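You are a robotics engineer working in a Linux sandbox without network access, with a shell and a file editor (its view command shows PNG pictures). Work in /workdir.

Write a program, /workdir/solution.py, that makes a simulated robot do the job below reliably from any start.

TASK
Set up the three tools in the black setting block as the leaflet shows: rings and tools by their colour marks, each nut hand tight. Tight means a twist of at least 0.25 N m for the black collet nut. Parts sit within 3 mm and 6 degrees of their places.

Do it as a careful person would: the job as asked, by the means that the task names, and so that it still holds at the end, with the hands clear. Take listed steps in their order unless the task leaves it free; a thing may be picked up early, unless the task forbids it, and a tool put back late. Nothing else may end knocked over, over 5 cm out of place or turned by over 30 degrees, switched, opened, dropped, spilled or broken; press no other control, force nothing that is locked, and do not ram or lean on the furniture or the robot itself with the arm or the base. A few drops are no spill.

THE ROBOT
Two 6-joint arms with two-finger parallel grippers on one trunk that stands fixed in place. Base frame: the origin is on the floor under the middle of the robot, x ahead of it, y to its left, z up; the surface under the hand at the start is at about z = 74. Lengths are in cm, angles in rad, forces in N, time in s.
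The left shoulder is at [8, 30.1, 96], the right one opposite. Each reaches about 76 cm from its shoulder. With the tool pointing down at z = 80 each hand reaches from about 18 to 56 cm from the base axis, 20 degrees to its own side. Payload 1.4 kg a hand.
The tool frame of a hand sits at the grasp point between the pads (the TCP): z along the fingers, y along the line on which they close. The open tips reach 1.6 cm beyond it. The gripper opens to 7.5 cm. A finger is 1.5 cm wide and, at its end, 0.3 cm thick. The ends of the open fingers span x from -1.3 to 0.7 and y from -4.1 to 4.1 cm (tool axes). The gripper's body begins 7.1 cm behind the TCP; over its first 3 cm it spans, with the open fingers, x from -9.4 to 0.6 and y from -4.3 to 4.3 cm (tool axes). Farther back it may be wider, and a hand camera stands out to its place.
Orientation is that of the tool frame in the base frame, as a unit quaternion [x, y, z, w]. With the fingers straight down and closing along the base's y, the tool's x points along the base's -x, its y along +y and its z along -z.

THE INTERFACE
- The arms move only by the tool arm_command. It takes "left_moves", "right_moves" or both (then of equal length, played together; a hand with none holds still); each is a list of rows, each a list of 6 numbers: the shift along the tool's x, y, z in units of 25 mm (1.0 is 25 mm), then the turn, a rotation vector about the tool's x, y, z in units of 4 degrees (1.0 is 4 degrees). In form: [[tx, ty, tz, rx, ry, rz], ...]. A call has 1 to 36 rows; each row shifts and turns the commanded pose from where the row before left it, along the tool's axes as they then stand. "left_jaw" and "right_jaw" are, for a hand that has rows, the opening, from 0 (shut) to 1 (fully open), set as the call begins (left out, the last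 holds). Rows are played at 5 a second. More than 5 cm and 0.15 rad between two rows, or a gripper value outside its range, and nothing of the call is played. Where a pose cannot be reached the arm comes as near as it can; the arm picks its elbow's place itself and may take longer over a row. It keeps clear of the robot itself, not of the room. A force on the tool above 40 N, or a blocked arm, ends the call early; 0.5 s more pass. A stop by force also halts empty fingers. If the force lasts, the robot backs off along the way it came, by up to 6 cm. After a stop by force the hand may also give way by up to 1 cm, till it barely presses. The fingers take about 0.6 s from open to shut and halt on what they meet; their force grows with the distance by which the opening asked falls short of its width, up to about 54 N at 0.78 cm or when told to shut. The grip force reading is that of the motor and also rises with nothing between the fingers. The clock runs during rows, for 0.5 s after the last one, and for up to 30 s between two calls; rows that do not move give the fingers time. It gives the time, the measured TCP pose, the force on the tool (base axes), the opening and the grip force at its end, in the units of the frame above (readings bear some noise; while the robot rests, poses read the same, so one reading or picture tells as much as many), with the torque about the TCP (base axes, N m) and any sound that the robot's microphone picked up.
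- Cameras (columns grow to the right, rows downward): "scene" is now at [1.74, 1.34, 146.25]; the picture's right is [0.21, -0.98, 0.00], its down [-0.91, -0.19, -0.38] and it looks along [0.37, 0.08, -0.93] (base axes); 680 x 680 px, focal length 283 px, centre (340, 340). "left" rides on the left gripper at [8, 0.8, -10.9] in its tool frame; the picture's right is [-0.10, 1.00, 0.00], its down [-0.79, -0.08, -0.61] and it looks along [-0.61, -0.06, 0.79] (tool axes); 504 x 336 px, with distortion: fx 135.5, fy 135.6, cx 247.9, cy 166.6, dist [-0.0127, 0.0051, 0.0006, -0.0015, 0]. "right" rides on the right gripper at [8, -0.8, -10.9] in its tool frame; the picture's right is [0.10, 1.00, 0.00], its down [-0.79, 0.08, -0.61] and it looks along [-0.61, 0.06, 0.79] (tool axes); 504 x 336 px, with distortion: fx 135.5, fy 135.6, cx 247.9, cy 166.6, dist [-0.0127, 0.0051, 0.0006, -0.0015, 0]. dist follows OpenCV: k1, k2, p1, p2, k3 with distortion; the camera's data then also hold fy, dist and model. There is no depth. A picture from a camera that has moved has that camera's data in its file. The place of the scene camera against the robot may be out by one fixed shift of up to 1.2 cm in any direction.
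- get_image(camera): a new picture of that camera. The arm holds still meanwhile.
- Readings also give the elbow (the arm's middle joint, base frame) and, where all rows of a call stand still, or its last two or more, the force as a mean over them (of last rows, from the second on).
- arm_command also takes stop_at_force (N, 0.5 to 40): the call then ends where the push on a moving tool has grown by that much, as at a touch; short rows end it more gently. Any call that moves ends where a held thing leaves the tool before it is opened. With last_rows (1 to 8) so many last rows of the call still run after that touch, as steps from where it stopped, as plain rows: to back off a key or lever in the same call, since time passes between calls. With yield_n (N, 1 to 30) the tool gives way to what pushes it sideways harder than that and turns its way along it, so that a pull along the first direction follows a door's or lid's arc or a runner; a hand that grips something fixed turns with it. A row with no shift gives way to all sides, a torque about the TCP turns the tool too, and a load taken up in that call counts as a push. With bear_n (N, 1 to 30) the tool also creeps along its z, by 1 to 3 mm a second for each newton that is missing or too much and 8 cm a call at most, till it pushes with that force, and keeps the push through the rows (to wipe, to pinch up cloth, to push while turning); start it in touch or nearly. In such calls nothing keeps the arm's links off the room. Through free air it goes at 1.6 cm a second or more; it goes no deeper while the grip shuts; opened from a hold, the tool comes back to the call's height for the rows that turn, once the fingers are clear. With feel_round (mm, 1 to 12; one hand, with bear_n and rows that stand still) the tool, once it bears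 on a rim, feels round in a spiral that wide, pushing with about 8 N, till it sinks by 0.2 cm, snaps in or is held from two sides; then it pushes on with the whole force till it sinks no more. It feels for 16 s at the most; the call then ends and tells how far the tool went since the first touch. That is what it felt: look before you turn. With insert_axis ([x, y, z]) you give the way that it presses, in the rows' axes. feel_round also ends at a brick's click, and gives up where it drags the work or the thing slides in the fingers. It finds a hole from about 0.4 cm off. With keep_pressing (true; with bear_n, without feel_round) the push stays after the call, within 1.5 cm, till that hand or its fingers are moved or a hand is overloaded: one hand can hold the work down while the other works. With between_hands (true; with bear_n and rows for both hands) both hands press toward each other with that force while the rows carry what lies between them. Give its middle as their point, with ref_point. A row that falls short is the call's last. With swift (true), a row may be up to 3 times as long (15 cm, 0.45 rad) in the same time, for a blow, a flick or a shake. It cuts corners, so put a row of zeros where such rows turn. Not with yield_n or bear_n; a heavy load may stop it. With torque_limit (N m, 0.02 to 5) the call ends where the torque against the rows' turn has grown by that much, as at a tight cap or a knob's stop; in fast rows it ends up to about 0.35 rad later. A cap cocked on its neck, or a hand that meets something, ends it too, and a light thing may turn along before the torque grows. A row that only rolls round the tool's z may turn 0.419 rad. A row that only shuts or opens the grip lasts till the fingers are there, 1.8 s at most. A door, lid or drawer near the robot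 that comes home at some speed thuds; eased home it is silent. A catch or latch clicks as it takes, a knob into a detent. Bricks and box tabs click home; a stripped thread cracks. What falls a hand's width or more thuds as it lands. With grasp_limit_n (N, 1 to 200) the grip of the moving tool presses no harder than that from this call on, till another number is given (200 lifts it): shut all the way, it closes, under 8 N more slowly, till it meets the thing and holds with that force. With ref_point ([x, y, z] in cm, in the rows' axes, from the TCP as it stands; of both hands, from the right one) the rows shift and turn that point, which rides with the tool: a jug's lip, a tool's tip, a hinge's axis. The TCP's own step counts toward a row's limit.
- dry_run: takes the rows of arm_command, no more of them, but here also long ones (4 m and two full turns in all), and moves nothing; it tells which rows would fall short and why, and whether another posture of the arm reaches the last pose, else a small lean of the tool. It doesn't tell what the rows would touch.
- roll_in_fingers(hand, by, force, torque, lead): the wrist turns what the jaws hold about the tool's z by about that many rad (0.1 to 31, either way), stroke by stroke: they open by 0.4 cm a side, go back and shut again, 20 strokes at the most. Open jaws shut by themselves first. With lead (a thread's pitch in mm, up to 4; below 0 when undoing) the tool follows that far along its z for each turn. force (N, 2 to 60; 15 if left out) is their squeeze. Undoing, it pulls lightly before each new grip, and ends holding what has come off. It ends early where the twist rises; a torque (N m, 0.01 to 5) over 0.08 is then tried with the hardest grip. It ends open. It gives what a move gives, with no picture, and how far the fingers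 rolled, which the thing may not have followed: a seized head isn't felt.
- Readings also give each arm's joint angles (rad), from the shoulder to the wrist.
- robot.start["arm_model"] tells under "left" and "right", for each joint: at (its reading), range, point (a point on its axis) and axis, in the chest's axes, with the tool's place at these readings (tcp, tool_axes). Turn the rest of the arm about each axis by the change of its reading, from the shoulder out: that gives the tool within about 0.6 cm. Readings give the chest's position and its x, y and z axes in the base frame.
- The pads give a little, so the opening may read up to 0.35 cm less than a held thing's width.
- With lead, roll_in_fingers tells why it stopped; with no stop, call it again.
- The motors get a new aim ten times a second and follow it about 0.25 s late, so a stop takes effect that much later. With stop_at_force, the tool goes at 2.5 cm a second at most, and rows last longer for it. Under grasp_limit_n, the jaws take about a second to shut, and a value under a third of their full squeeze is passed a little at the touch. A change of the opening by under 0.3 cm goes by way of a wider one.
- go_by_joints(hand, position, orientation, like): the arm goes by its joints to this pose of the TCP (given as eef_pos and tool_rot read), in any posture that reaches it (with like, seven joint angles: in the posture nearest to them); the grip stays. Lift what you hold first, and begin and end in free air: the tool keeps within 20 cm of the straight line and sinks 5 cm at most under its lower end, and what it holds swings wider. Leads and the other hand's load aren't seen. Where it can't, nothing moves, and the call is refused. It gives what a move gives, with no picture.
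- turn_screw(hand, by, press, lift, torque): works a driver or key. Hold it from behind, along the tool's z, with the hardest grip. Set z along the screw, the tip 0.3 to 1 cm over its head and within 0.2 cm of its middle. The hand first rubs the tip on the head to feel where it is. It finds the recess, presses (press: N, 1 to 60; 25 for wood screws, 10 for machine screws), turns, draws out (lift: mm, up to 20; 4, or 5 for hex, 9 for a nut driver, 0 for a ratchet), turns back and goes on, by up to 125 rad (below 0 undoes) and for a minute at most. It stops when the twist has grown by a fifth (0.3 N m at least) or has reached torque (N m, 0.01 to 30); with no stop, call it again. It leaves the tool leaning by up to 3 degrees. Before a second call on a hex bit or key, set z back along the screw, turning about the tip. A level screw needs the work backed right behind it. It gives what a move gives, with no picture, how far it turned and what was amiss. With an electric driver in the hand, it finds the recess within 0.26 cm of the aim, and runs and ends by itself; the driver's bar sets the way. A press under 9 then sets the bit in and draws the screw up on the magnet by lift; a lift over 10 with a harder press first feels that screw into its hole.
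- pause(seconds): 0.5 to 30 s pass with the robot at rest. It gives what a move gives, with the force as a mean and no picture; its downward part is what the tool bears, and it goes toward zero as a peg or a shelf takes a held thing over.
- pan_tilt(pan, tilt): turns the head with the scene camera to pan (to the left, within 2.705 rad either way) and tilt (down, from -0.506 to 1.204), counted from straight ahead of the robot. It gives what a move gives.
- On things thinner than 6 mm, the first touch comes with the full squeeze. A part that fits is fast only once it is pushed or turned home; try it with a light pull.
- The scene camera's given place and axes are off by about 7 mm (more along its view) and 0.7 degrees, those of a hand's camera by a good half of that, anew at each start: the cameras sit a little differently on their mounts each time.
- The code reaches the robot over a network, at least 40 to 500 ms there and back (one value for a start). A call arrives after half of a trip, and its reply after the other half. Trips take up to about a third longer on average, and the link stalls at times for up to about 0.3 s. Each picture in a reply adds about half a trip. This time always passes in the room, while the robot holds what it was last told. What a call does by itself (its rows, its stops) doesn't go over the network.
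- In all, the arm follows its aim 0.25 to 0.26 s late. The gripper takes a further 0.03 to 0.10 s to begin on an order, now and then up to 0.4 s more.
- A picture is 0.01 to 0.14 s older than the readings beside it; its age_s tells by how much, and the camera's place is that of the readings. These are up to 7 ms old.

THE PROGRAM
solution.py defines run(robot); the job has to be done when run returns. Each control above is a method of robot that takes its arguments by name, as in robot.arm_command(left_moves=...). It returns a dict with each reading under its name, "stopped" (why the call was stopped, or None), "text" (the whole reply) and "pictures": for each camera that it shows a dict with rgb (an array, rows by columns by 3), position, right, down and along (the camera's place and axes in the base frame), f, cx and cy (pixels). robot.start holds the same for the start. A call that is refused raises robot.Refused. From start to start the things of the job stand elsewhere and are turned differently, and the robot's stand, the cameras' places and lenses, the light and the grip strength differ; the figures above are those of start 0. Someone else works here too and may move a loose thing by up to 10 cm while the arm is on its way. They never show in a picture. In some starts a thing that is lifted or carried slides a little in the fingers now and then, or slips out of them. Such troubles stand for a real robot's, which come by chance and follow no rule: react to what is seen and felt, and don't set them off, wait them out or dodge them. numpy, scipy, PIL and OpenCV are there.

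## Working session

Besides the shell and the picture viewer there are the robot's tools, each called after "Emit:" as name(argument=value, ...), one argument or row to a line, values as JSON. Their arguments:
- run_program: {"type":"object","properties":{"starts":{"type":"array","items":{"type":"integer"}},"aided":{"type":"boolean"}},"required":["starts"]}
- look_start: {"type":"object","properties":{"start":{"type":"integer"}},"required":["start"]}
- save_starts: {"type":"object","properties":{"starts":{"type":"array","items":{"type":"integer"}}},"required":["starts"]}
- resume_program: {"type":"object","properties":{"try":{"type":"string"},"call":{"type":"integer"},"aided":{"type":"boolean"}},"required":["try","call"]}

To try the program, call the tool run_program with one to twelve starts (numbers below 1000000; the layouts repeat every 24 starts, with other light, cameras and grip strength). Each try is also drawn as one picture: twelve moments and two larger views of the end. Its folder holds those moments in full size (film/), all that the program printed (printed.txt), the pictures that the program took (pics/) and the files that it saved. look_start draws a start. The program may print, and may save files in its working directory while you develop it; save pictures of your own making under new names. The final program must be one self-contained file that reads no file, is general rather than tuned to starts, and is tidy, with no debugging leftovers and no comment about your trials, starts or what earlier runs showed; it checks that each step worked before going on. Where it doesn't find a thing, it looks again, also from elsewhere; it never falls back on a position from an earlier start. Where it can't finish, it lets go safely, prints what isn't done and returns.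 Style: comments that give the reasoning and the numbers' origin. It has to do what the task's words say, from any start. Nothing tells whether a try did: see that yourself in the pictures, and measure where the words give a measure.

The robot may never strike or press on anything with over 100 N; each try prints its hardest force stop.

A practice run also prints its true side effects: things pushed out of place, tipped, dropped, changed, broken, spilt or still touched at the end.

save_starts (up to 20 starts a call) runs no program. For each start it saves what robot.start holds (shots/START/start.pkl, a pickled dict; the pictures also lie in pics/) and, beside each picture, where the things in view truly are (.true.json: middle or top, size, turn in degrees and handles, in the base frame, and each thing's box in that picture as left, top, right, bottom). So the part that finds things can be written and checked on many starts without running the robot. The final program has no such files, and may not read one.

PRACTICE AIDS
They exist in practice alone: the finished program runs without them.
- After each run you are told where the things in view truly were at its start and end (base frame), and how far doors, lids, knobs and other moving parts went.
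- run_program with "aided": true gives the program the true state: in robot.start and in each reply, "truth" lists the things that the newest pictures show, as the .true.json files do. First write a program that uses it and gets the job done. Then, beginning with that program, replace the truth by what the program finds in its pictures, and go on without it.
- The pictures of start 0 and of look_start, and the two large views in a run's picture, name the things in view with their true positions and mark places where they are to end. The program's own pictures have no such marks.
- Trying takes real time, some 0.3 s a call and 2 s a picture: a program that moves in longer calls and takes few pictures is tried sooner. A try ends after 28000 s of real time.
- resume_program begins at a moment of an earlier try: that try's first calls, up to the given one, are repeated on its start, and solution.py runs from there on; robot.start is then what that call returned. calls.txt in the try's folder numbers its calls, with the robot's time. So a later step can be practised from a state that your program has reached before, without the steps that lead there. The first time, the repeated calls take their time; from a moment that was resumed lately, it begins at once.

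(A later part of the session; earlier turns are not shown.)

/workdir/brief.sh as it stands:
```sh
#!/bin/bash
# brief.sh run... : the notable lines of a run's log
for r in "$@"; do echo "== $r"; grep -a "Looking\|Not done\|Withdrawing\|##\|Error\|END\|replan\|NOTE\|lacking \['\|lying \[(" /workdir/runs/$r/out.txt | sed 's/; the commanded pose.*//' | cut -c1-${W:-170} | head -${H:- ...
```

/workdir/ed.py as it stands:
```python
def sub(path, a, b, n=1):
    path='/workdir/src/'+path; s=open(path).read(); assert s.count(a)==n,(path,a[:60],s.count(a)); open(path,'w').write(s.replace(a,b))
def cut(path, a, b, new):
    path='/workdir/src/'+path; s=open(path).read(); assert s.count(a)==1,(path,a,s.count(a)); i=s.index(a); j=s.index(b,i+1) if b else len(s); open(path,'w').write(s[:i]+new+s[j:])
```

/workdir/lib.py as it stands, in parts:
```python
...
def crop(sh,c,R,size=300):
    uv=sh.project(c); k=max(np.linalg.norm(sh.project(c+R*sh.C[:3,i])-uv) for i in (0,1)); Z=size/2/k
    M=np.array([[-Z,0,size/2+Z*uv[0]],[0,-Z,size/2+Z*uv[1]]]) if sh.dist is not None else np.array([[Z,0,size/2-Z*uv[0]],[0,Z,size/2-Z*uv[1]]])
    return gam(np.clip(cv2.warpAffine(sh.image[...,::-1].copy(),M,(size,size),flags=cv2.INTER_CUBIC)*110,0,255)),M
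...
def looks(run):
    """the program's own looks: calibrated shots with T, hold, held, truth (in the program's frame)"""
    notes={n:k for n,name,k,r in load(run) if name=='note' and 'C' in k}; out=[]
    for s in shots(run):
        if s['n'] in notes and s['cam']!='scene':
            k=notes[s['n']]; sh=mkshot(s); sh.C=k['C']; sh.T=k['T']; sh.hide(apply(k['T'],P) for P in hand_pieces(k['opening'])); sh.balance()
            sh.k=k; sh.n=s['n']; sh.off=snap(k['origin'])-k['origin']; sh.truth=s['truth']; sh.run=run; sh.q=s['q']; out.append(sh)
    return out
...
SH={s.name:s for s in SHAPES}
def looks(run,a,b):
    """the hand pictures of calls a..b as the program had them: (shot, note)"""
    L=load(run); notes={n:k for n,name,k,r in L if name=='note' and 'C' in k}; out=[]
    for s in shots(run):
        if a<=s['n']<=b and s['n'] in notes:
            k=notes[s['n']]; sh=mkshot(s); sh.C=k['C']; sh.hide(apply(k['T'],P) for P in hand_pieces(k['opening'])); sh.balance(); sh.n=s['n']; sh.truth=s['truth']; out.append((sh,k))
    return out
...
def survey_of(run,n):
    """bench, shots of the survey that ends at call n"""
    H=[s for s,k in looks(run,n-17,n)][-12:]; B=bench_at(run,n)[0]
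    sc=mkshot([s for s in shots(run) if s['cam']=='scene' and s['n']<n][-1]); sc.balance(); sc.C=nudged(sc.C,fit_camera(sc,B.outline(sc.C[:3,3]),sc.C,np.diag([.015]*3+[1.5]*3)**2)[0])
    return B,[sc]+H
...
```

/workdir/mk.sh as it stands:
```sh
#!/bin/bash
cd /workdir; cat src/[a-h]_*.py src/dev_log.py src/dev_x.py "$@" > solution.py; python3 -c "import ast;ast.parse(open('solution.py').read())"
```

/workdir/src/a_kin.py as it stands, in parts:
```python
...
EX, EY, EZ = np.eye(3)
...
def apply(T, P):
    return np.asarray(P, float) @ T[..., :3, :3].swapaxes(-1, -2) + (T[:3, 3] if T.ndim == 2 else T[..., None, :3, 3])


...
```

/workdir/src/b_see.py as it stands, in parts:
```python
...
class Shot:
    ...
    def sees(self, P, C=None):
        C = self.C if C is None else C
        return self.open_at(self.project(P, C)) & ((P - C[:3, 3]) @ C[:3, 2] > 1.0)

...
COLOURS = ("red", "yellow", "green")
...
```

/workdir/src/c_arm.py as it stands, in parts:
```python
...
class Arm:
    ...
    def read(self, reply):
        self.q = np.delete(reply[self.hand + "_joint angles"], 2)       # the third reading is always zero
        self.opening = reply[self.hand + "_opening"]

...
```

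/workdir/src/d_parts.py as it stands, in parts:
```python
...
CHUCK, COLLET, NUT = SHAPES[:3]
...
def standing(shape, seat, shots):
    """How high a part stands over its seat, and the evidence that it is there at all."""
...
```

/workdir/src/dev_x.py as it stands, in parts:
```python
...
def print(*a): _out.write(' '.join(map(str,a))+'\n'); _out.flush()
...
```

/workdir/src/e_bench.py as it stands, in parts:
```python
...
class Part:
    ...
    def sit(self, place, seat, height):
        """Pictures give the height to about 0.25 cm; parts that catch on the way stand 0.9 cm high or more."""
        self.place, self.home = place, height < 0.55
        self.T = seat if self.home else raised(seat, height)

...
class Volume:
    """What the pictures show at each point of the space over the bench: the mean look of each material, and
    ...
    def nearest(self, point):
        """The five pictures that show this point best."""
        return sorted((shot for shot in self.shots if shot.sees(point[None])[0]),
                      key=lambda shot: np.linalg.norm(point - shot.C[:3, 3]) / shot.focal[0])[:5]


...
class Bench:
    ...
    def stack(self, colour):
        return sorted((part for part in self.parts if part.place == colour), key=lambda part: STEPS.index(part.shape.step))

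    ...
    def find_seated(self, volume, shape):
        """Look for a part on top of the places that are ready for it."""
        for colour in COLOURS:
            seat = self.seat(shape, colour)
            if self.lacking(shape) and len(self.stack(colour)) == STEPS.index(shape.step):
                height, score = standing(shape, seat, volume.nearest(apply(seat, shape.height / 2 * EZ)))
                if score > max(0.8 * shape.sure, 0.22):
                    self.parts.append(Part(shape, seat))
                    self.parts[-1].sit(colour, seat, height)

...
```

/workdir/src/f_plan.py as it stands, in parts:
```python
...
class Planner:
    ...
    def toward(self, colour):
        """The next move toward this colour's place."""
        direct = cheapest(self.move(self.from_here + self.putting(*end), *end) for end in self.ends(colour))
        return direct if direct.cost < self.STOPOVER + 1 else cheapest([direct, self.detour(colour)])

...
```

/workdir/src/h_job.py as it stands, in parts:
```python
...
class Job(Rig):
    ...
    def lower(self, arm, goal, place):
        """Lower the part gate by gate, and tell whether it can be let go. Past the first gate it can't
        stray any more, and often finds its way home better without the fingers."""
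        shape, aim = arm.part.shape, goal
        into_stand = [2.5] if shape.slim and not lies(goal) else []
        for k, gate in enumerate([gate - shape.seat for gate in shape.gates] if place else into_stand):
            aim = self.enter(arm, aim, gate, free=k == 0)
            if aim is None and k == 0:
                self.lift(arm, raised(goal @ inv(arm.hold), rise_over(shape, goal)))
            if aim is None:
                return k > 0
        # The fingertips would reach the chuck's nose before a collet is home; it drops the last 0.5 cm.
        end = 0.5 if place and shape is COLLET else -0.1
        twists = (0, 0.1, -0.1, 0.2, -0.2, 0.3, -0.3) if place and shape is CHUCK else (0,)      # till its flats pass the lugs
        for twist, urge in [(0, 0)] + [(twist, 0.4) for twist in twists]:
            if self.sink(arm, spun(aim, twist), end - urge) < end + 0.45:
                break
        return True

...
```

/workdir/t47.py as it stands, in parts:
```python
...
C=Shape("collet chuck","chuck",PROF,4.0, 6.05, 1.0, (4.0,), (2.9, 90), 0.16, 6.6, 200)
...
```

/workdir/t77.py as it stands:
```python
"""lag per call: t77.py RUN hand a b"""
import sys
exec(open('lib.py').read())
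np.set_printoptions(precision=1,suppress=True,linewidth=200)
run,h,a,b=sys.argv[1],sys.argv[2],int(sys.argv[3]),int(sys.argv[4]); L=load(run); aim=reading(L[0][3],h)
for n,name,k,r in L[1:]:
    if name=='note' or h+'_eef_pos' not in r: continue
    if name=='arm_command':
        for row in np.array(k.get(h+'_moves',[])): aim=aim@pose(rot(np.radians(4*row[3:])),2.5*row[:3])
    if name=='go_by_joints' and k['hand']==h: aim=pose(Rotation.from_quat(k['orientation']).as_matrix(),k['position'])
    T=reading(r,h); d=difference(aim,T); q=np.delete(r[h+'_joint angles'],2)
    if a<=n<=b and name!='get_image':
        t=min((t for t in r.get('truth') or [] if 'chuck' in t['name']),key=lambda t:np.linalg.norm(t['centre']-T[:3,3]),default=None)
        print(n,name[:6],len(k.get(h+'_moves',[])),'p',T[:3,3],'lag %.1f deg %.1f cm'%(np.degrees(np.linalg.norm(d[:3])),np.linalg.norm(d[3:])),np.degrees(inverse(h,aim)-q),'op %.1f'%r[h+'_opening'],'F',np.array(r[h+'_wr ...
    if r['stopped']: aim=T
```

```bash
cd /workdir && python3 - <<'E'
from ed import *
sub('h_job.py','''        twists = (0, 0.1, -0.1, 0.2, -0.2, 0.3, -0.3) if place and shape is CHUCK else (0,)      # till its flats pass the lugs
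''','''        # A chuck's turn is seen to within 0.1 rad, and from 0.06 on its flange stays on the lugs.
        twists = (0, 0.1, -0.1, 0.16, -0.16) if place and shape is CHUCK else (0,)
''')
sub('e_bench.py','''        """Pictures give the height to about 0.25 cm; parts that catch on the way stand 0.9 cm high or more."""
        self.place, self.home = place, height < 0.55''','''        """Parts that are home are seen 0.15 cm high at the most; a chuck that rests on the lugs stands 0.5 cm high."""
        self.place, self.home = place, height < 0.28''')
E
cat > t88.py <<'E'
"""standing() on survey shots for all places: t88.py RUN n step"""
import sys
exec(open('lib.py').read())
np.set_printoptions(precision=2,suppress=True,linewidth=200)
for run,n in (a.split(':') for a in sys.argv[1:]):
    B,S=survey_of(run,int(n)); V=Volume.__new__(Volume); V.shots=S; B.origin=B.origin-(.1,0,0)
    for c in COLOURS:
        st=[p.shape.name for p in B.stack(c)]; res=[]
        for shape in [CHUCK]*(len(st)<2)+[SH[x+' ring'] for x in COLOURS]:
            seat=B.seat(shape,c); res.append('%s %.2f/%.2f'%(shape.name.split()[shape is CHUCK],*standing(shape,seat,V.nearest(apply(seat,shape.height/2*EZ)))))
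        print(run[4:],n,c,len(st),res)
E
python3 t88.py 032_start205:199 032_start205:274 032_start191:806 032_start191:897 032_start212:342; python3 t77.py 032_start205 right 174 178 | cut -c1-120
```

```text
start205 199 red 1 ['chuck -0.09/0.28', 'red 0.67/0.00', 'yellow 0.67/0.00', 'green 0.67/0.00']
start205 199 yellow 1 ['chuck -0.04/0.28', 'red 0.90/0.00', 'yellow 0.90/0.00', 'green 0.77/0.00']
start205 199 green 1 ['chuck -0.01/0.18', 'red 0.95/0.00', 'yellow 0.95/0.00', 'green 2.03/0.24']
start205 274 red 2 ['red -0.08/0.75', 'yellow 1.01/0.00', 'green 1.01/0.00']
start205 274 yellow 2 ['red 1.09/0.00', 'yellow -0.09/0.66', 'green 1.09/0.00']
start205 274 green 1 ['chuck -0.09/0.17', 'red 0.91/0.00', 'yellow 0.91/0.00', 'green 1.97/0.30']
start191 806 red 1 ['chuck -0.12/0.22', 'red 2.84/0.21', 'yellow 0.91/0.00', 'green 0.91/0.00']
start191 806 yellow 2 ['red 1.15/0.00', 'yellow -0.16/0.67', 'green 1.15/0.00']
start191 806 green 1 ['chuck -0.02/0.33', 'red 0.79/0.00', 'yellow 0.79/0.00', 'green 2.26/0.00']
start191 897 red 1 ['chuck -0.07/0.18', 'red 1.52/0.21', 'yellow 0.69/0.00', 'green 0.69/0.00']
start191 897 yellow 2 ['red 1.17/0.00', 'yellow -0.01/0.68', 'green 2.04/0.00']
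start191 897 green 2 ['red 0.50/0.00', 'yellow 0.50/0.00', 'green 0.13/0.68']
start212 342 red 1 ['chuck -0.07/0.36', 'red 0.64/0.00', 'yellow 0.64/0.00', 'green 0.96/0.00']
start212 342 yellow 1 ['chuck -0.07/0.35', 'red 0.66/0.00', 'yellow 0.66/0.00', 'green 0.66/0.00']
start212 342 green 0 ['chuck 0.12/0.03', 'red 1.06/0.00', 'yellow 1.06/0.00', 'green -0.49/0.01']
175 arm_co 5 p [49.4 -5.3 86.3] lag 0.8 deg 0.9 cm [ 0.3  1.   0.4 -0.4  0.3  0.5] op 7.5 F [ 0.5 -0.3  1.2] ([49.4, -6.
176 arm_co 7 p [49.3 -5.3 85.9] lag 1.0 deg 0.7 cm [ 0.3  0.9 -0.1  0.   0.6  0.4] op 7.5 F [1.4 0.5 1.1] ([49.4, -6.1, 
177 arm_co 8 p [49.3 -5.2 85.9] lag 0.8 deg 0.7 cm [ 0.2  0.9 -0.1  0.   0.1  0.1] op 3.1 F [-1.5 -1.4  0.7] ([49.4, -6.
178 arm_co 3 p [49.3 -5.2 85.9] lag 0.8 deg 0.7 cm [ 0.2  0.9 -0.1  0.   0.1  0.1] op 5.1 F [ 0.  -0.4  1.8] ([49.4, -6.
```

```bash
cd /workdir && cat > t89.py <<'E'
exec(open('lib.py').read())
ims=[]
for run,a,b,col in(('032_start205',169,174,'green'),('032_start191',880,897,'red')):
    L=looks(run,a,b); c=Bench(L[0][1]['origin']).seat(SH['red ring'],col)[:3,3]+3*EZ
    for sh,k in sorted([l for l in L if l[0].sees(c[None])[0]],key=lambda l:np.linalg.norm(l[0].C[:3,3]-c))[:2]: ims.append(crop(sh,c,6,300)[0])
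cv2.imwrite('tmp/a.png',np.hstack(ims))
E
python3 t89.py;  grep -a -B12 -m1 "Looking again: stopped" runs/032_start191/out.txt | cut -c1-140 | tail -7
```

```text
 772 1491.0     down cmd 1.30 foot [-0.09 -0.04  1.11] F [-0.8  0.2  0.9] true-est [-0.01  0.04  0.29] tilt 1/0
 773 1492.8     down cmd -0.10 foot [-0.06 -0.04  0.07] F [1.3 0.1 1.8] true-est [-0.04  0.04  0.23] tilt 0/0
 776 1497.6   PUT true-est [-0.1  0.   0. ] tilt 0/0
 777 1497.6   standing red ring dz 0.85 score 0.34
 777 1497.6 FETCH red ring [50.   14.4  81.65] left lean 18 head -20 cost 0.0 -> red 
 781 1505.2     at grasp [-0.21 -0.06 -0.1 ]
Looking again: stopped in row 8 (left hand): the held thing left the tool; the commanded pose is now the measured one
```

View /workdir/tmp/a.png

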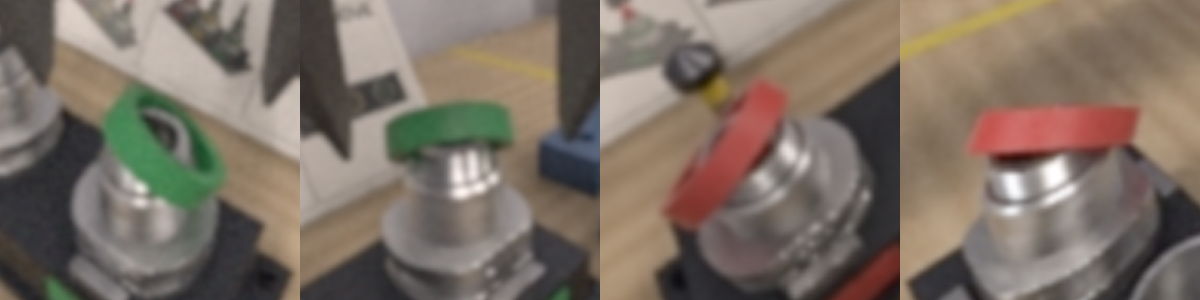

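```bash
cd /workdir && python3 - <<'E'
from ed import *
sub('e_bench.py','''                if score > max(0.8 * shape.sure, 0.22):''','''                if score > (0.15 if shape.step == "ring" else max(0.8 * shape.sure, 0.22)):     # a ring may hang askew''')
sub('f_plan.py','''        return direct if direct.cost <''','''        if self.part.place and self.shape.step == "ring":               # if it hangs askew, it falls flat on the bench
            direct.cost += 20
        return direct if direct.cost <''')
E
timeout 300 python3 mock.py 3 20 | cut -c1-100; ./mk.sh
```

```text
3 OK 406 calls 58 grips sim 1100 cpu 21 {'hand': (0.1, 11), 'arm': (4.2, 94)} 
20 OK 414 calls 60 grips sim 1113 cpu 22 {'hand': (-0.0, 146), 'arm': (6.6, 222)} 
```

Emit:
run_program(
  starts=[191,205,212,218,223,226,231,235],
  aided=true,
)

```text
start 191: the program ran to its end; ended at 1459 s after 570 calls; force stops 0; side effects: none; picture: runs/033_start191/film.png
truly, at the start (base frame, cm): bare collet chuck middle [45.9, 22.9, 78.9], turned 86.0 degrees; red marker ring middle [32.9, 22.7, 74.7], turned -65.0 degrees; spring collet middle [39.7, 3.9, 75.7], turned -55.0 degrees; twist drill middle [53.8, -20.3, 80.2], turned -25.0 degrees; bare collet chuck middle [44.9, 33.5, 78.9], turned -16.0 degrees; yellow marker ring middle [34.4, 13.9, 74.7], turned 11.0 degrees; spring collet middle [41.0, 9.8, 75.7], turned 91.0 degrees; countersink middle [58.7, 14.9, 78.3], turned 143.0 degrees; bare collet chuck middle [65.9, 37.7, 78.9], turned -53.0 degrees; green marker ring middle [35.4, 35.8, 74.7], turned 167.0 degrees; spring collet middle [39.1, -20.9, 75.7], turned 145.0 degrees; edge finder middle [56.2, -15.4, 80.1], turned -25.0 degrees; black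 collet nut middle [32.9, -9.6, 75.2], turned 42.0 degrees; black collet nut middle [40.7, -9.8, 75.2], turned 32.0 degrees; black collet nut middle [29.3, -26.1, 75.2], turned 94.0 degrees; square flange middle [37.9, -45.1, 74.8], turned -95.0 degrees
truly, at the end (base frame, cm): bare collet chuck middle [49.4, 13.9, 79.9], turned 90.0 degrees; red marker ring middle [49.4, 13.9, 81.5], turned -72.0 degrees; twist drill middle [49.3, 13.9, 88.1], turned 15.0 degrees; bare collet chuck middle [49.4, 3.9, 79.9], turned -90.0 degrees; yellow marker ring middle [49.4, 3.9, 81.5], turned -8.0 degrees; countersink middle [49.4, 3.8, 86.7], turned 133.0 degrees; bare collet chuck middle [49.4, -6.1, 79.9], turned -90.0 degrees; green marker ring middle [49.4, -6.1, 81.5], turned 26.0 degrees; edge finder middle [49.3, -6.1, 88.0], turned -46.0 degrees; black collet nut middle [49.4, 13.9, 85.1], turned 55.0 degrees; black collet nut middle [49.4, -6.1, 85.1], turned 22.0 degrees; black collet nut middle [49.4, 3.9, 85.1], turned 116.0 degrees; aluminium gripper finger middle [33.9, 57.9, 77.1], turned -90.0 degrees; aluminium gripper finger middle [33.9, 50.9, 77.1], turned -90.0 degrees; blue gripper cover middle [44.9, 56.9, 75.6], turned -90.0 degrees; toothed steel jaw middle [33.9, 69.0, 76.2], turned -90.0 degrees
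ended

start 205: the program ran to its end; ended at 1319 s after 545 calls; force stops 0; side effects: none; picture: runs/033_start205/film.png
truly, at the start (base frame, cm): bare collet chuck middle [32.9, 39.0, 78.9], turned -43.0 degrees; red marker ring middle [33.2, 21.8, 74.7], turned -9.0 degrees; spring collet middle [39.6, -1.8, 75.7], turned -62.0 degrees; twist drill middle [53.0, -32.6, 80.2], turned 3.0 degrees; bare collet chuck middle [56.5, 16.5, 78.9], turned 171.0 degrees; yellow marker ring middle [41.5, 11.9, 74.7], turned 61.0 degrees; spring collet middle [40.7, 3.0, 75.7], turned 92.0 degrees; countersink middle [28.9, -28.6, 78.3], turned -171.0 degrees; bare collet chuck middle [50.0, 27.0, 78.9], turned -14.0 degrees; green marker ring middle [48.0, 36.2, 74.7], turned -97.0 degrees; spring collet middle [33.0, -13.1, 75.7], turned 170.0 degrees; edge finder middle [52.7, -27.1, 80.1], turned 3.0 degrees; black collet nut middle [41.1, -10.0, 75.2], turned -134.0 degrees; black collet nut middle [27.0, -13.6, 75.2], turned 52.0 degrees; black collet nut middle [34.6, -29.5, 75.2], turned 68.0 degrees; square flange middle [37.9, -45.1, 74.8], turned -95.0 degrees
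truly, at the end (base frame, cm): bare collet chuck middle [49.4, 13.9, 79.9], turned -90.0 degrees; red marker ring middle [49.4, 13.9, 81.5], turned -11.0 degrees; twist drill middle [49.3, 14.0, 88.1], turned 65.0 degrees; bare collet chuck middle [49.4, 3.9, 79.9], turned 90.0 degrees; yellow marker ring middle [49.4, 3.9, 81.5], turned 32.0 degrees; countersink middle [49.4, 3.9, 86.7], turned -131.0 degrees; bare collet chuck middle [49.4, -6.1, 79.9], turned -90.0 degrees; green marker ring middle [49.4, -6.1, 81.5], turned -147.0 degrees; edge finder middle [49.3, -6.1, 88.0], turned 42.0 degrees; black collet nut middle [49.4, 3.9, 85.1], turned -137.0 degrees; black collet nut middle [49.4, 13.9, 85.1], turned 79.0 degrees; black collet nut middle [49.4, -6.1, 85.1], turned -31.0 degrees; aluminium gripper finger middle [33.9, 57.9, 77.1], turned -90.0 degrees; blue gripper cover middle [44.9, 56.9, 75.6], turned -90.0 degrees; toothed steel jaw middle [33.9, 69.0, 76.2], turned -90.0 degrees; aluminium gripper finger middle [33.9, 50.9, 77.1], turned -90.0 degrees
ended

start 212: the program ran to its end; ended at 1367 s after 567 calls; force stops 0; side effects: none; picture: runs/033_start212/film.png
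truly, at the start (base frame, cm): bare collet chuck middle [38.1, 36.1, 78.9], turned -106.0 degrees; red marker ring middle [38.2, 18.9, 74.7], turned 84.0 degrees; spring collet middle [33.4, -9.3, 75.7], turned 159.0 degrees; twist drill middle [62.7, -26.5, 80.2], turned -5.0 degrees; bare collet chuck middle [49.0, 29.1, 78.9], turned -171.0 degrees; yellow marker ring middle [45.1, 9.1, 74.7], turned -122.0 degrees; spring collet middle [45.4, -21.0, 75.7], turned -168.0 degrees; countersink middle [62.4, -1.1, 78.3], turned -80.0 degrees; bare collet chuck middle [60.5, 24.3, 78.9], turned 54.0 degrees; green marker ring middle [41.2, 27.3, 74.7], turned -1.0 degrees; spring collet middle [69.8, -27.1, 75.7], turned 74.0 degrees; edge finder middle [63.2, -21.0, 80.1], turned -5.0 degrees; black collet nut middle [45.8, -10.1, 75.2], turned 3.0 degrees; black collet nut middle [37.3, -16.0, 75.2], turned -150.0 degrees; black collet nut middle [41.4, -38.9, 75.2], turned -84.0 degrees; square flange middle [42.9, -50.1, 74.8], turned -95.0 degrees
truly, at the end (base frame, cm): bare collet chuck middle [54.4, 8.9, 79.9], turned -91.0 degrees; red marker ring middle [54.4, 9.0, 81.5], turned 45.0 degrees; twist drill middle [54.3, 9.0, 88.1], turned 25.0 degrees; bare collet chuck middle [54.4, -11.1, 79.9], turned 90.0 degrees; yellow marker ring middle [54.4, -1.1, 81.5], turned -130.0 degrees; countersink middle [54.4, -1.1, 86.7], turned -80.0 degrees; bare collet chuck middle [54.4, -1.1, 79.9], turned 89.0 degrees; green marker ring middle [54.5, -11.1, 81.5], turned -33.0 degrees; edge finder middle [54.5, -11.1, 88.0], turned 25.0 degrees; black collet nut middle [54.4, -1.1, 85.1], turned 4.0 degrees; black collet nut middle [54.4, 8.9, 85.1], turned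 -131.0 degrees; black collet nut middle [54.4, -11.1, 85.1], turned -72.0 degrees; aluminium gripper finger middle [38.9, 52.9, 77.1], turned -90.0 degrees; toothed steel jaw middle [38.9, 64.0, 76.2], turned -90.0 degrees; brass bush middle [38.9, -59.1, 75.0], turned -90.0 degrees; spacer middle [47.9, -59.1, 74.8], turned -90.0 degrees
ended

start 218: the program ran to its end; ended at 1140 s after 507 calls; force stops 0; side effects: none; picture: runs/033_start218/film.png
truly, at the start (base frame, cm): bare collet chuck middle [57.0, -1.7, 78.9], turned -174.0 degrees; red marker ring middle [39.6, 13.4, 74.7], turned -121.0 degrees; spring collet middle [60.8, -50.3, 75.7], turned -31.0 degrees; twist drill middle [55.4, -41.3, 80.2], turned 15.0 degrees; bare collet chuck middle [45.1, 25.2, 78.9], turned 163.0 degrees; yellow marker ring middle [34.1, 2.0, 74.7], turned -64.0 degrees; spring collet middle [37.5, -51.7, 75.7], turned 14.0 degrees; countersink middle [30.9, -14.4, 78.3], turned -118.0 degrees; bare collet chuck middle [66.6, 27.4, 78.9], turned 4.0 degrees; green marker ring middle [31.1, 22.1, 74.7], turned -1.0 degrees; spring collet middle [36.2, -45.5, 75.7], turned 128.0 degrees; edge finder middle [54.0, -36.0, 80.1], turned 15.0 degrees; black collet nut middle [41.4, -8.9, 75.2], turned 176.0 degrees; black collet nut middle [30.3, -33.6, 75.2], turned -176.0 degrees; black collet nut middle [37.9, -38.1, 75.2], turned -95.0 degrees; collet stand middle [45.9, -39.1, 74.8], turned -90.0 degrees
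truly, at the end (base frame, cm): bare collet chuck middle [49.4, -21.1, 79.9], turned 90.0 degrees; red marker ring middle [49.3, -1.1, 81.5], turned -143.0 degrees; twist drill middle [49.3, -1.1, 88.1], turned 35.0 degrees; bare collet chuck middle [49.4, -1.1, 79.9], turned 89.0 degrees; yellow marker ring middle [49.4, -11.1, 81.5], turned -86.0 degrees; countersink middle [49.4, -11.1, 86.7], turned -178.0 degrees; bare collet chuck middle [49.4, -11.1, 79.9], turned -90.0 degrees; green marker ring middle [49.3, -21.1, 81.5], turned -49.0 degrees; edge finder middle [49.3, -21.0, 88.0], turned 36.0 degrees; black collet nut middle [49.4, -1.1, 85.1], turned -178.0 degrees; black collet nut middle [49.4, -21.1, 85.1], turned 74.0 degrees; black collet nut middle [49.4, -11.1, 85.1], turned -77.0 degrees; toothed steel jaw middle [33.9, 65.0, 76.2], turned -90.0 degrees; toothed steel jaw middle [33.9, 54.0, 76.2], turned -90.0 degrees; square flange middle [37.9, -60.1, 74.8], turned -95.0 degrees; brass bush middle [33.9, -69.1, 75.0], turned -90.0 degrees
ended

start 223: the program ran to its end; ended at 1748 s after 714 calls; force stops 0; side effects: none; picture: runs/033_start223/film.png
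truly, at the start (base frame, cm): bare collet chuck middle [56.2, 30.4, 78.9], turned -19.0 degrees; red marker ring middle [40.2, 25.2, 74.7], turned 62.0 degrees; spring collet middle [47.4, 5.6, 75.7], turned 158.0 degrees; twist drill middle [66.8, -32.5, 80.2], turned -22.0 degrees; bare collet chuck middle [69.8, 31.2, 78.9], turned 155.0 degrees; yellow marker ring middle [51.8, 17.7, 74.7], turned -19.0 degrees; spring collet middle [56.3, -38.9, 75.7], turned -148.0 degrees; countersink middle [48.1, -29.2, 78.3], turned -152.0 degrees; bare collet chuck middle [74.6, 42.4, 78.9], turned 179.0 degrees; green marker ring middle [43.5, 41.4, 74.7], turned -60.0 degrees; spring collet middle [47.7, -7.3, 75.7], turned 178.0 degrees; edge finder middle [68.8, -27.4, 80.1], turned -22.0 degrees; black collet nut middle [40.1, 7.6, 75.2], turned -170.0 degrees; black collet nut middle [41.7, -6.2, 75.2], turned -160.0 degrees; black collet nut middle [44.9, -22.5, 75.2], turned 49.0 degrees; aluminium gripper finger middle [43.9, 50.9, 77.1], turned -90.0 degrees
truly, at the end (base frame, cm): bare collet chuck middle [59.4, 13.9, 79.9], turned -91.0 degrees; red marker ring middle [59.4, 13.9, 81.5], turned 101.0 degrees; twist drill middle [59.4, 14.0, 88.1], turned 19.0 degrees; bare collet chuck middle [59.4, 3.9, 79.9], turned 89.0 degrees; yellow marker ring middle [59.4, 3.9, 81.5], turned -41.0 degrees; countersink middle [59.4, 3.9, 86.7], turned -93.0 degrees; bare collet chuck middle [59.4, -6.1, 79.9], turned 89.0 degrees; green marker ring middle [59.4, -6.1, 81.5], turned -63.0 degrees; edge finder middle [59.4, -6.1, 88.0], turned 18.0 degrees; black collet nut middle [59.4, 13.9, 85.1], turned -175.0 degrees; black collet nut middle [59.4, 3.9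, 85.1], turned -161.0 degrees; black collet nut middle [59.4, -6.1, 85.1], turned 74.0 degrees; aluminium gripper finger middle [43.9, 57.9, 77.1], turned -90.0 degrees; aluminium gripper finger middle [43.9, 50.9, 77.1], turned -90.0 degrees; toothed steel jaw middle [43.9, 69.0, 76.2], turned -90.0 degrees; brass bush middle [43.9, -54.1, 75.0], turned -90.0 degrees
ended

start 226: the program ran to its end; ended at 1259 s after 568 calls; force stops 0; side effects: none; picture: runs/033_start226/film.png
truly, at the start (base frame, cm): bare collet chuck middle [57.7, 14.3, 78.9], turned -62.0 degrees; red marker ring middle [40.3, 17.9, 74.7], turned -166.0 degrees; spring collet middle [43.8, -41.3, 75.7], turned -39.0 degrees; twist drill middle [57.7, -34.5, 80.2], turned 18.0 degrees; bare collet chuck middle [60.5, 35.4, 78.9], turned 73.0 degrees; yellow marker ring middle [38.7, 1.1, 74.7], turned -111.0 degrees; spring collet middle [29.9, -4.5, 75.7], turned 115.0 degrees; countersink middle [59.5, 1.5, 78.3], turned 169.0 degrees; bare collet chuck middle [36.9, 37.4, 78.9], turned -60.0 degrees; green marker ring middle [52.5, 29.0, 74.7], turned -83.0 degrees; spring collet middle [42.1, -16.8, 75.7], turned 176.0 degrees; edge finder middle [56.0, -29.2, 80.1], turned 18.0 degrees; black collet nut middle [37.7, -8.4, 75.2], turned 1.0 degrees; black collet nut middle [33.3, -17.4, 75.2], turned -136.0 degrees; black collet nut middle [33.6, -34.8, 75.2], turned 3.0 degrees; collet stand middle [45.9, -29.1, 74.8], turned -90.0 degrees
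truly, at the end (base frame, cm): bare collet chuck middle [49.4, -11.1, 79.9], turned -90.0 degrees; red marker ring middle [49.4, 8.9, 81.5], turned -178.0 degrees; twist drill middle [49.4, 8.9, 88.1], turned 73.0 degrees; bare collet chuck middle [49.4, 8.9, 79.9], turned 90.0 degrees; yellow marker ring middle [49.4, -1.2, 81.5], turned -112.0 degrees; countersink middle [49.4, -1.1, 86.7], turned 138.0 degrees; bare collet chuck middle [49.4, -1.1, 79.9], turned -91.0 degrees; green marker ring middle [49.4, -11.1, 81.5], turned -121.0 degrees; edge finder middle [49.4, -11.1, 88.0], turned 38.0 degrees; black collet nut middle [49.4, -11.1, 85.1], turned -36.0 degrees; black collet nut middle [49.4, 8.9, 85.1], turned -125.0 degrees; black collet nut middle [49.4, -1.1, 85.1], turned 111.0 degrees; toothed steel jaw middle [33.9, 64.0, 76.2], turned -90.0 degrees; aluminium gripper finger middle [33.9, 52.9, 77.1], turned -90.0 degrees; spacer middle [42.9, -59.1, 74.8], turned -90.0 degrees; brass bush middle [33.9, -59.1, 75.0], turned -90.0 degrees
ended

start 231: the program ran to its end; ended at 1810 s after 764 calls; force stops 0; side effects: none; picture: runs/033_start231/film.png
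truly, at the start (base frame, cm): bare collet chuck middle [47.7, 28.7, 78.9], turned 103.0 degrees; red marker ring middle [43.4, 18.9, 74.7], turned -93.0 degrees; spring collet middle [42.8, -26.2, 75.7], turned -127.0 degrees; twist drill middle [65.9, -29.6, 80.2], turned 0.0 degrees; bare collet chuck middle [48.7, -5.6, 78.9], turned -172.0 degrees; yellow marker ring middle [52.0, 20.8, 74.7], turned 91.0 degrees; spring collet middle [50.2, -12.8, 75.7], turned 153.0 degrees; countersink middle [72.5, -31.3, 78.3], turned -79.0 degrees; bare collet chuck middle [68.3, 8.3, 78.9], turned -95.0 degrees; green marker ring middle [51.6, 38.0, 74.7], turned 21.0 degrees; spring collet middle [46.7, -37.4, 75.7], turned -53.0 degrees; edge finder middle [65.9, -24.1, 80.1], turned 0.0 degrees; black collet nut middle [44.6, 3.0, 75.2], turned -155.0 degrees; black collet nut middle [40.8, -10.1, 75.2], turned 62.0 degrees; black collet nut middle [43.8, -18.2, 75.2], turned -171.0 degrees; brass bush middle [43.9, -54.1, 75.0], turned -90.0 degrees
truly, at the end (base frame, cm): bare collet chuck middle [59.4, 3.9, 79.9], turned 90.0 degrees; red marker ring middle [59.4, 13.9, 81.5], turned -94.0 degrees; twist drill middle [59.3, 13.9, 88.1], turned 35.0 degrees; bare collet chuck middle [59.4, -6.1, 79.9], turned -90.0 degrees; yellow marker ring middle [59.4, 3.9, 81.5], turned 82.0 degrees; countersink middle [59.4, 4.0, 86.7], turned -58.0 degrees; bare collet chuck middle [59.4, 13.9, 79.9], turned -90.0 degrees; green marker ring middle [59.4, -6.2, 81.5], turned -31.0 degrees; edge finder middle [59.4, -6.1, 88.0], turned 10.0 degrees; black collet nut middle [59.4, -6.1, 85.1], turned 164.0 degrees; black collet nut middle [59.4, 13.9, 85.1], turned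 69.0 degrees; black collet nut middle [59.4, 3.9, 85.1], turned -172.0 degrees; aluminium gripper finger middle [43.9, 57.9, 77.1], turned -90.0 degrees; aluminium gripper finger middle [43.9, 50.9, 77.1], turned -90.0 degrees; toothed steel jaw middle [43.9, 69.0, 76.2], turned -90.0 degrees; brass bush middle [43.9, -54.1, 75.0], turned -90.0 degrees
truly, parts that move: white box right front ear turns from 90 (shut) to 0 (open) degrees: -0 at the start, -0 to -0 on the way, -0 at the end
ended

start 235: the program ran to its end; ended at 1451 s after 541 calls; force stops 0; side effects: none; picture: runs/033_start235/film.png
truly, at the start (base frame, cm): bare collet chuck middle [61.8, -4.3, 78.9], turned -168.0 degrees; red marker ring middle [36.5, 31.8, 74.7], turned -31.0 degrees; spring collet middle [57.4, -31.0, 75.7], turned -107.0 degrees; twist drill middle [58.6, -24.7, 80.2], turned 3.0 degrees; bare collet chuck middle [51.5, 41.1, 78.9], turned 98.0 degrees; yellow marker ring middle [41.5, 19.5, 74.7], turned -162.0 degrees; spring collet middle [44.9, 9.6, 75.7], turned -103.0 degrees; countersink middle [75.8, -25.3, 78.3], turned 106.0 degrees; bare collet chuck middle [55.2, 30.6, 78.9], turned -134.0 degrees; green marker ring middle [34.5, 45.7, 74.7], turned 180.0 degrees; spring collet middle [43.3, 0.4, 75.7], turned -106.0 degrees; edge finder middle [58.3, -19.2, 80.1], turned 3.0 degrees; black collet nut middle [37.3, 11.0, 75.2], turned -125.0 degrees; black collet nut middle [36.4, -9.7, 75.2], turned 22.0 degrees; black collet nut middle [36.7, -2.4, 75.2], turned -85.0 degrees; brass bush middle [38.9, -49.1, 75.0], turned -90.0 degrees
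truly, at the end (base frame, cm): bare collet chuck middle [54.4, -1.1, 79.9], turned -90.0 degrees; red marker ring middle [54.4, 18.9, 81.5], turned -91.0 degrees; twist drill middle [54.4, 18.9, 88.1], turned 54.0 degrees; bare collet chuck middle [54.4, 8.9, 79.9], turned 90.0 degrees; yellow marker ring middle [54.3, 8.9, 81.5], turned -163.0 degrees; countersink middle [54.4, 8.9, 86.7], turned 126.0 degrees; bare collet chuck middle [54.4, 18.9, 79.9], turned -90.0 degrees; green marker ring middle [54.4, -1.0, 81.5], turned 179.0 degrees; edge finder middle [54.4, -1.1, 88.0], turned 34.0 degrees; black collet nut middle [54.4, 8.9, 85.1], turned -134.0 degrees; black collet nut middle [54.4, 18.9, 85.1], turned 41.0 degrees; black collet nut middle [54.4, -1.1, 85.1], turned -114.0 degrees; aluminium gripper finger middle [38.9, 62.9, 77.1], turned -90.0 degrees; aluminium gripper finger middle [38.9, 55.9, 77.1], turned -90.0 degrees; white box right front ear middle [38.8, -65.2, 74.1], turned to -0.0 degrees (shut 90.0, open 0.0); blue gripper cover middle [49.9, 61.9, 75.6], turned -90.0 degrees
truly, parts that move: white box right front ear turns from 90 (shut) to 0 (open) degrees: -0 at the start, -0 to -0 on the way, -0 at the end
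ended
```

```bash
cd /workdir; ls runs | tail -12; wc -l src/*; H=9 W=150 ./brief.sh 033_start191 033_start205 033_start212 033_start218 033_start223 033_start226 033_start231 033_start235
```

```text
032_start212
032_start214
032_start48
032_start52
033_start191
033_start205
033_start212
033_start218
033_start223
033_start226
033_start231
033_start235
   138 src/a_kin.py
   248 src/b_see.py
   217 src/c_arm.py
   304 src/d_parts.py
    19 src/dev_log.py
    84 src/dev_x.py
   236 src/e_bench.py
    30 src/exp1.py
    47 src/exp10.py
    12 src/exp11.py
    23 src/exp12.py
    26 src/exp13.py
    10 src/exp14.py
    23 src/exp15.py
    21 src/exp2.py
    25 src/exp3.py
    24 src/exp4.py
    20 src/exp5.py
    31 src/exp6.py
    20 src/exp7.py
    28 src/exp8.py
    21 src/exp9.py
   328 src/f_plan.py
   184 src/g_rig.py
   297 src/h_job.py
  2416 total
== 033_start191
Looking again: the green ring isn't where it was seen
Looking again: stopped in row 6 (right hand): the held thing left the tool
 329  794.9   ## stopped in row 15 (left hand): the torque grew by the amount asked
 390 1002.4   ## stopped in row 15 (right hand): the torque grew by the amount asked
 457 1232.3   ## stopped in row 3 (left hand): the torque grew by the amount asked
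 570 1458.5 END cpu 36 mem 364
== 033_start205
 263  602.2   ## stopped in row 15 (left hand): the torque grew by the amount asked
 333  827.3   ## stopped in row 4 (left hand): the torque grew by the amount asked
 398 1035.8   ## stopped in row 15 (right hand): the torque grew by the amount asked
 545 1318.9 END cpu 29 mem 363
== 033_start212
Looking again: the green ring isn't where it was seen
 310  701.7   ## stopped in row 16 (right hand): the torque grew by the amount asked
 381  911.1   ## stopped in row 4 (left hand): the torque grew by the amount asked
 452 1140.6   ## stopped in row 13 (left hand): the torque grew by the amount asked
 567 1366.8 END cpu 34 mem 359
== 033_start218
 262  567.7   ## stopped in row 15 (right hand): the torque grew by the amount asked
 327  749.0   ## stopped in row 19 (right hand): the torque grew by the amount asked
 390  937.9   ## stopped in row 4 (right hand): the torque grew by the amount asked
 507 1139.6 END cpu 30 mem 360
== 033_start223
Looking again: the collet chuck isn't where it was seen
 147  317.0   NOTE lower failed
Looking again: stopped in row 6 (left hand): the arm was blocked
 432 1008.7   ## stopped in row 14 (left hand): the torque grew by the amount asked
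 513 1256.2   ## stopped in row 12 (left hand): the torque grew by the amount asked
 589 1491.5   ## stopped in row 11 (right hand): the torque grew by the amount asked
 714 1747.9 END cpu 43 mem 366
== 033_start226
Looking again: the collet chuck isn't where it was seen
 281  593.6   ## stopped in row 15 (right hand): the torque grew by the amount asked
Looking again: stopped in row 6 (left hand): the held thing left the tool
 376  841.5   ## stopped in row 16 (left hand): the torque grew by the amount asked
 446 1041.9   ## stopped in row 4 (right hand): the torque grew by the amount asked
 523 1190.3   ## stopped in row 3 (right hand): the torque grew by the amount asked
 568 1258.6 END cpu 39 mem 367
== 033_start231
 308  737.9   ## stopped in row 11 (right hand): the torque grew by the amount asked
 384  959.8   ## stopped in row 13 (left hand): the torque grew by the amount asked
Looking again: stopped in row 6 (left hand): the held thing left the tool
 503 1264.8   ## stopped in row 9 (left hand): the torque grew by the amount asked
 557 1377.3   NOTE lower failed
 595 1453.3   NOTE lower failed
Looking again: the twist drill doesn't go home
 764 1810.1 END cpu 43 mem 366
== 033_start235
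 275  712.5   ## stopped in row 25 (left hand): the torque grew by the amount asked
 345  930.1   ## stopped in row 17 (left hand): the torque grew by the amount asked
 419 1174.3   ## stopped in row 9 (right hand): the torque grew by the amount asked
 541 1450.7 END cpu 31 mem 366
```

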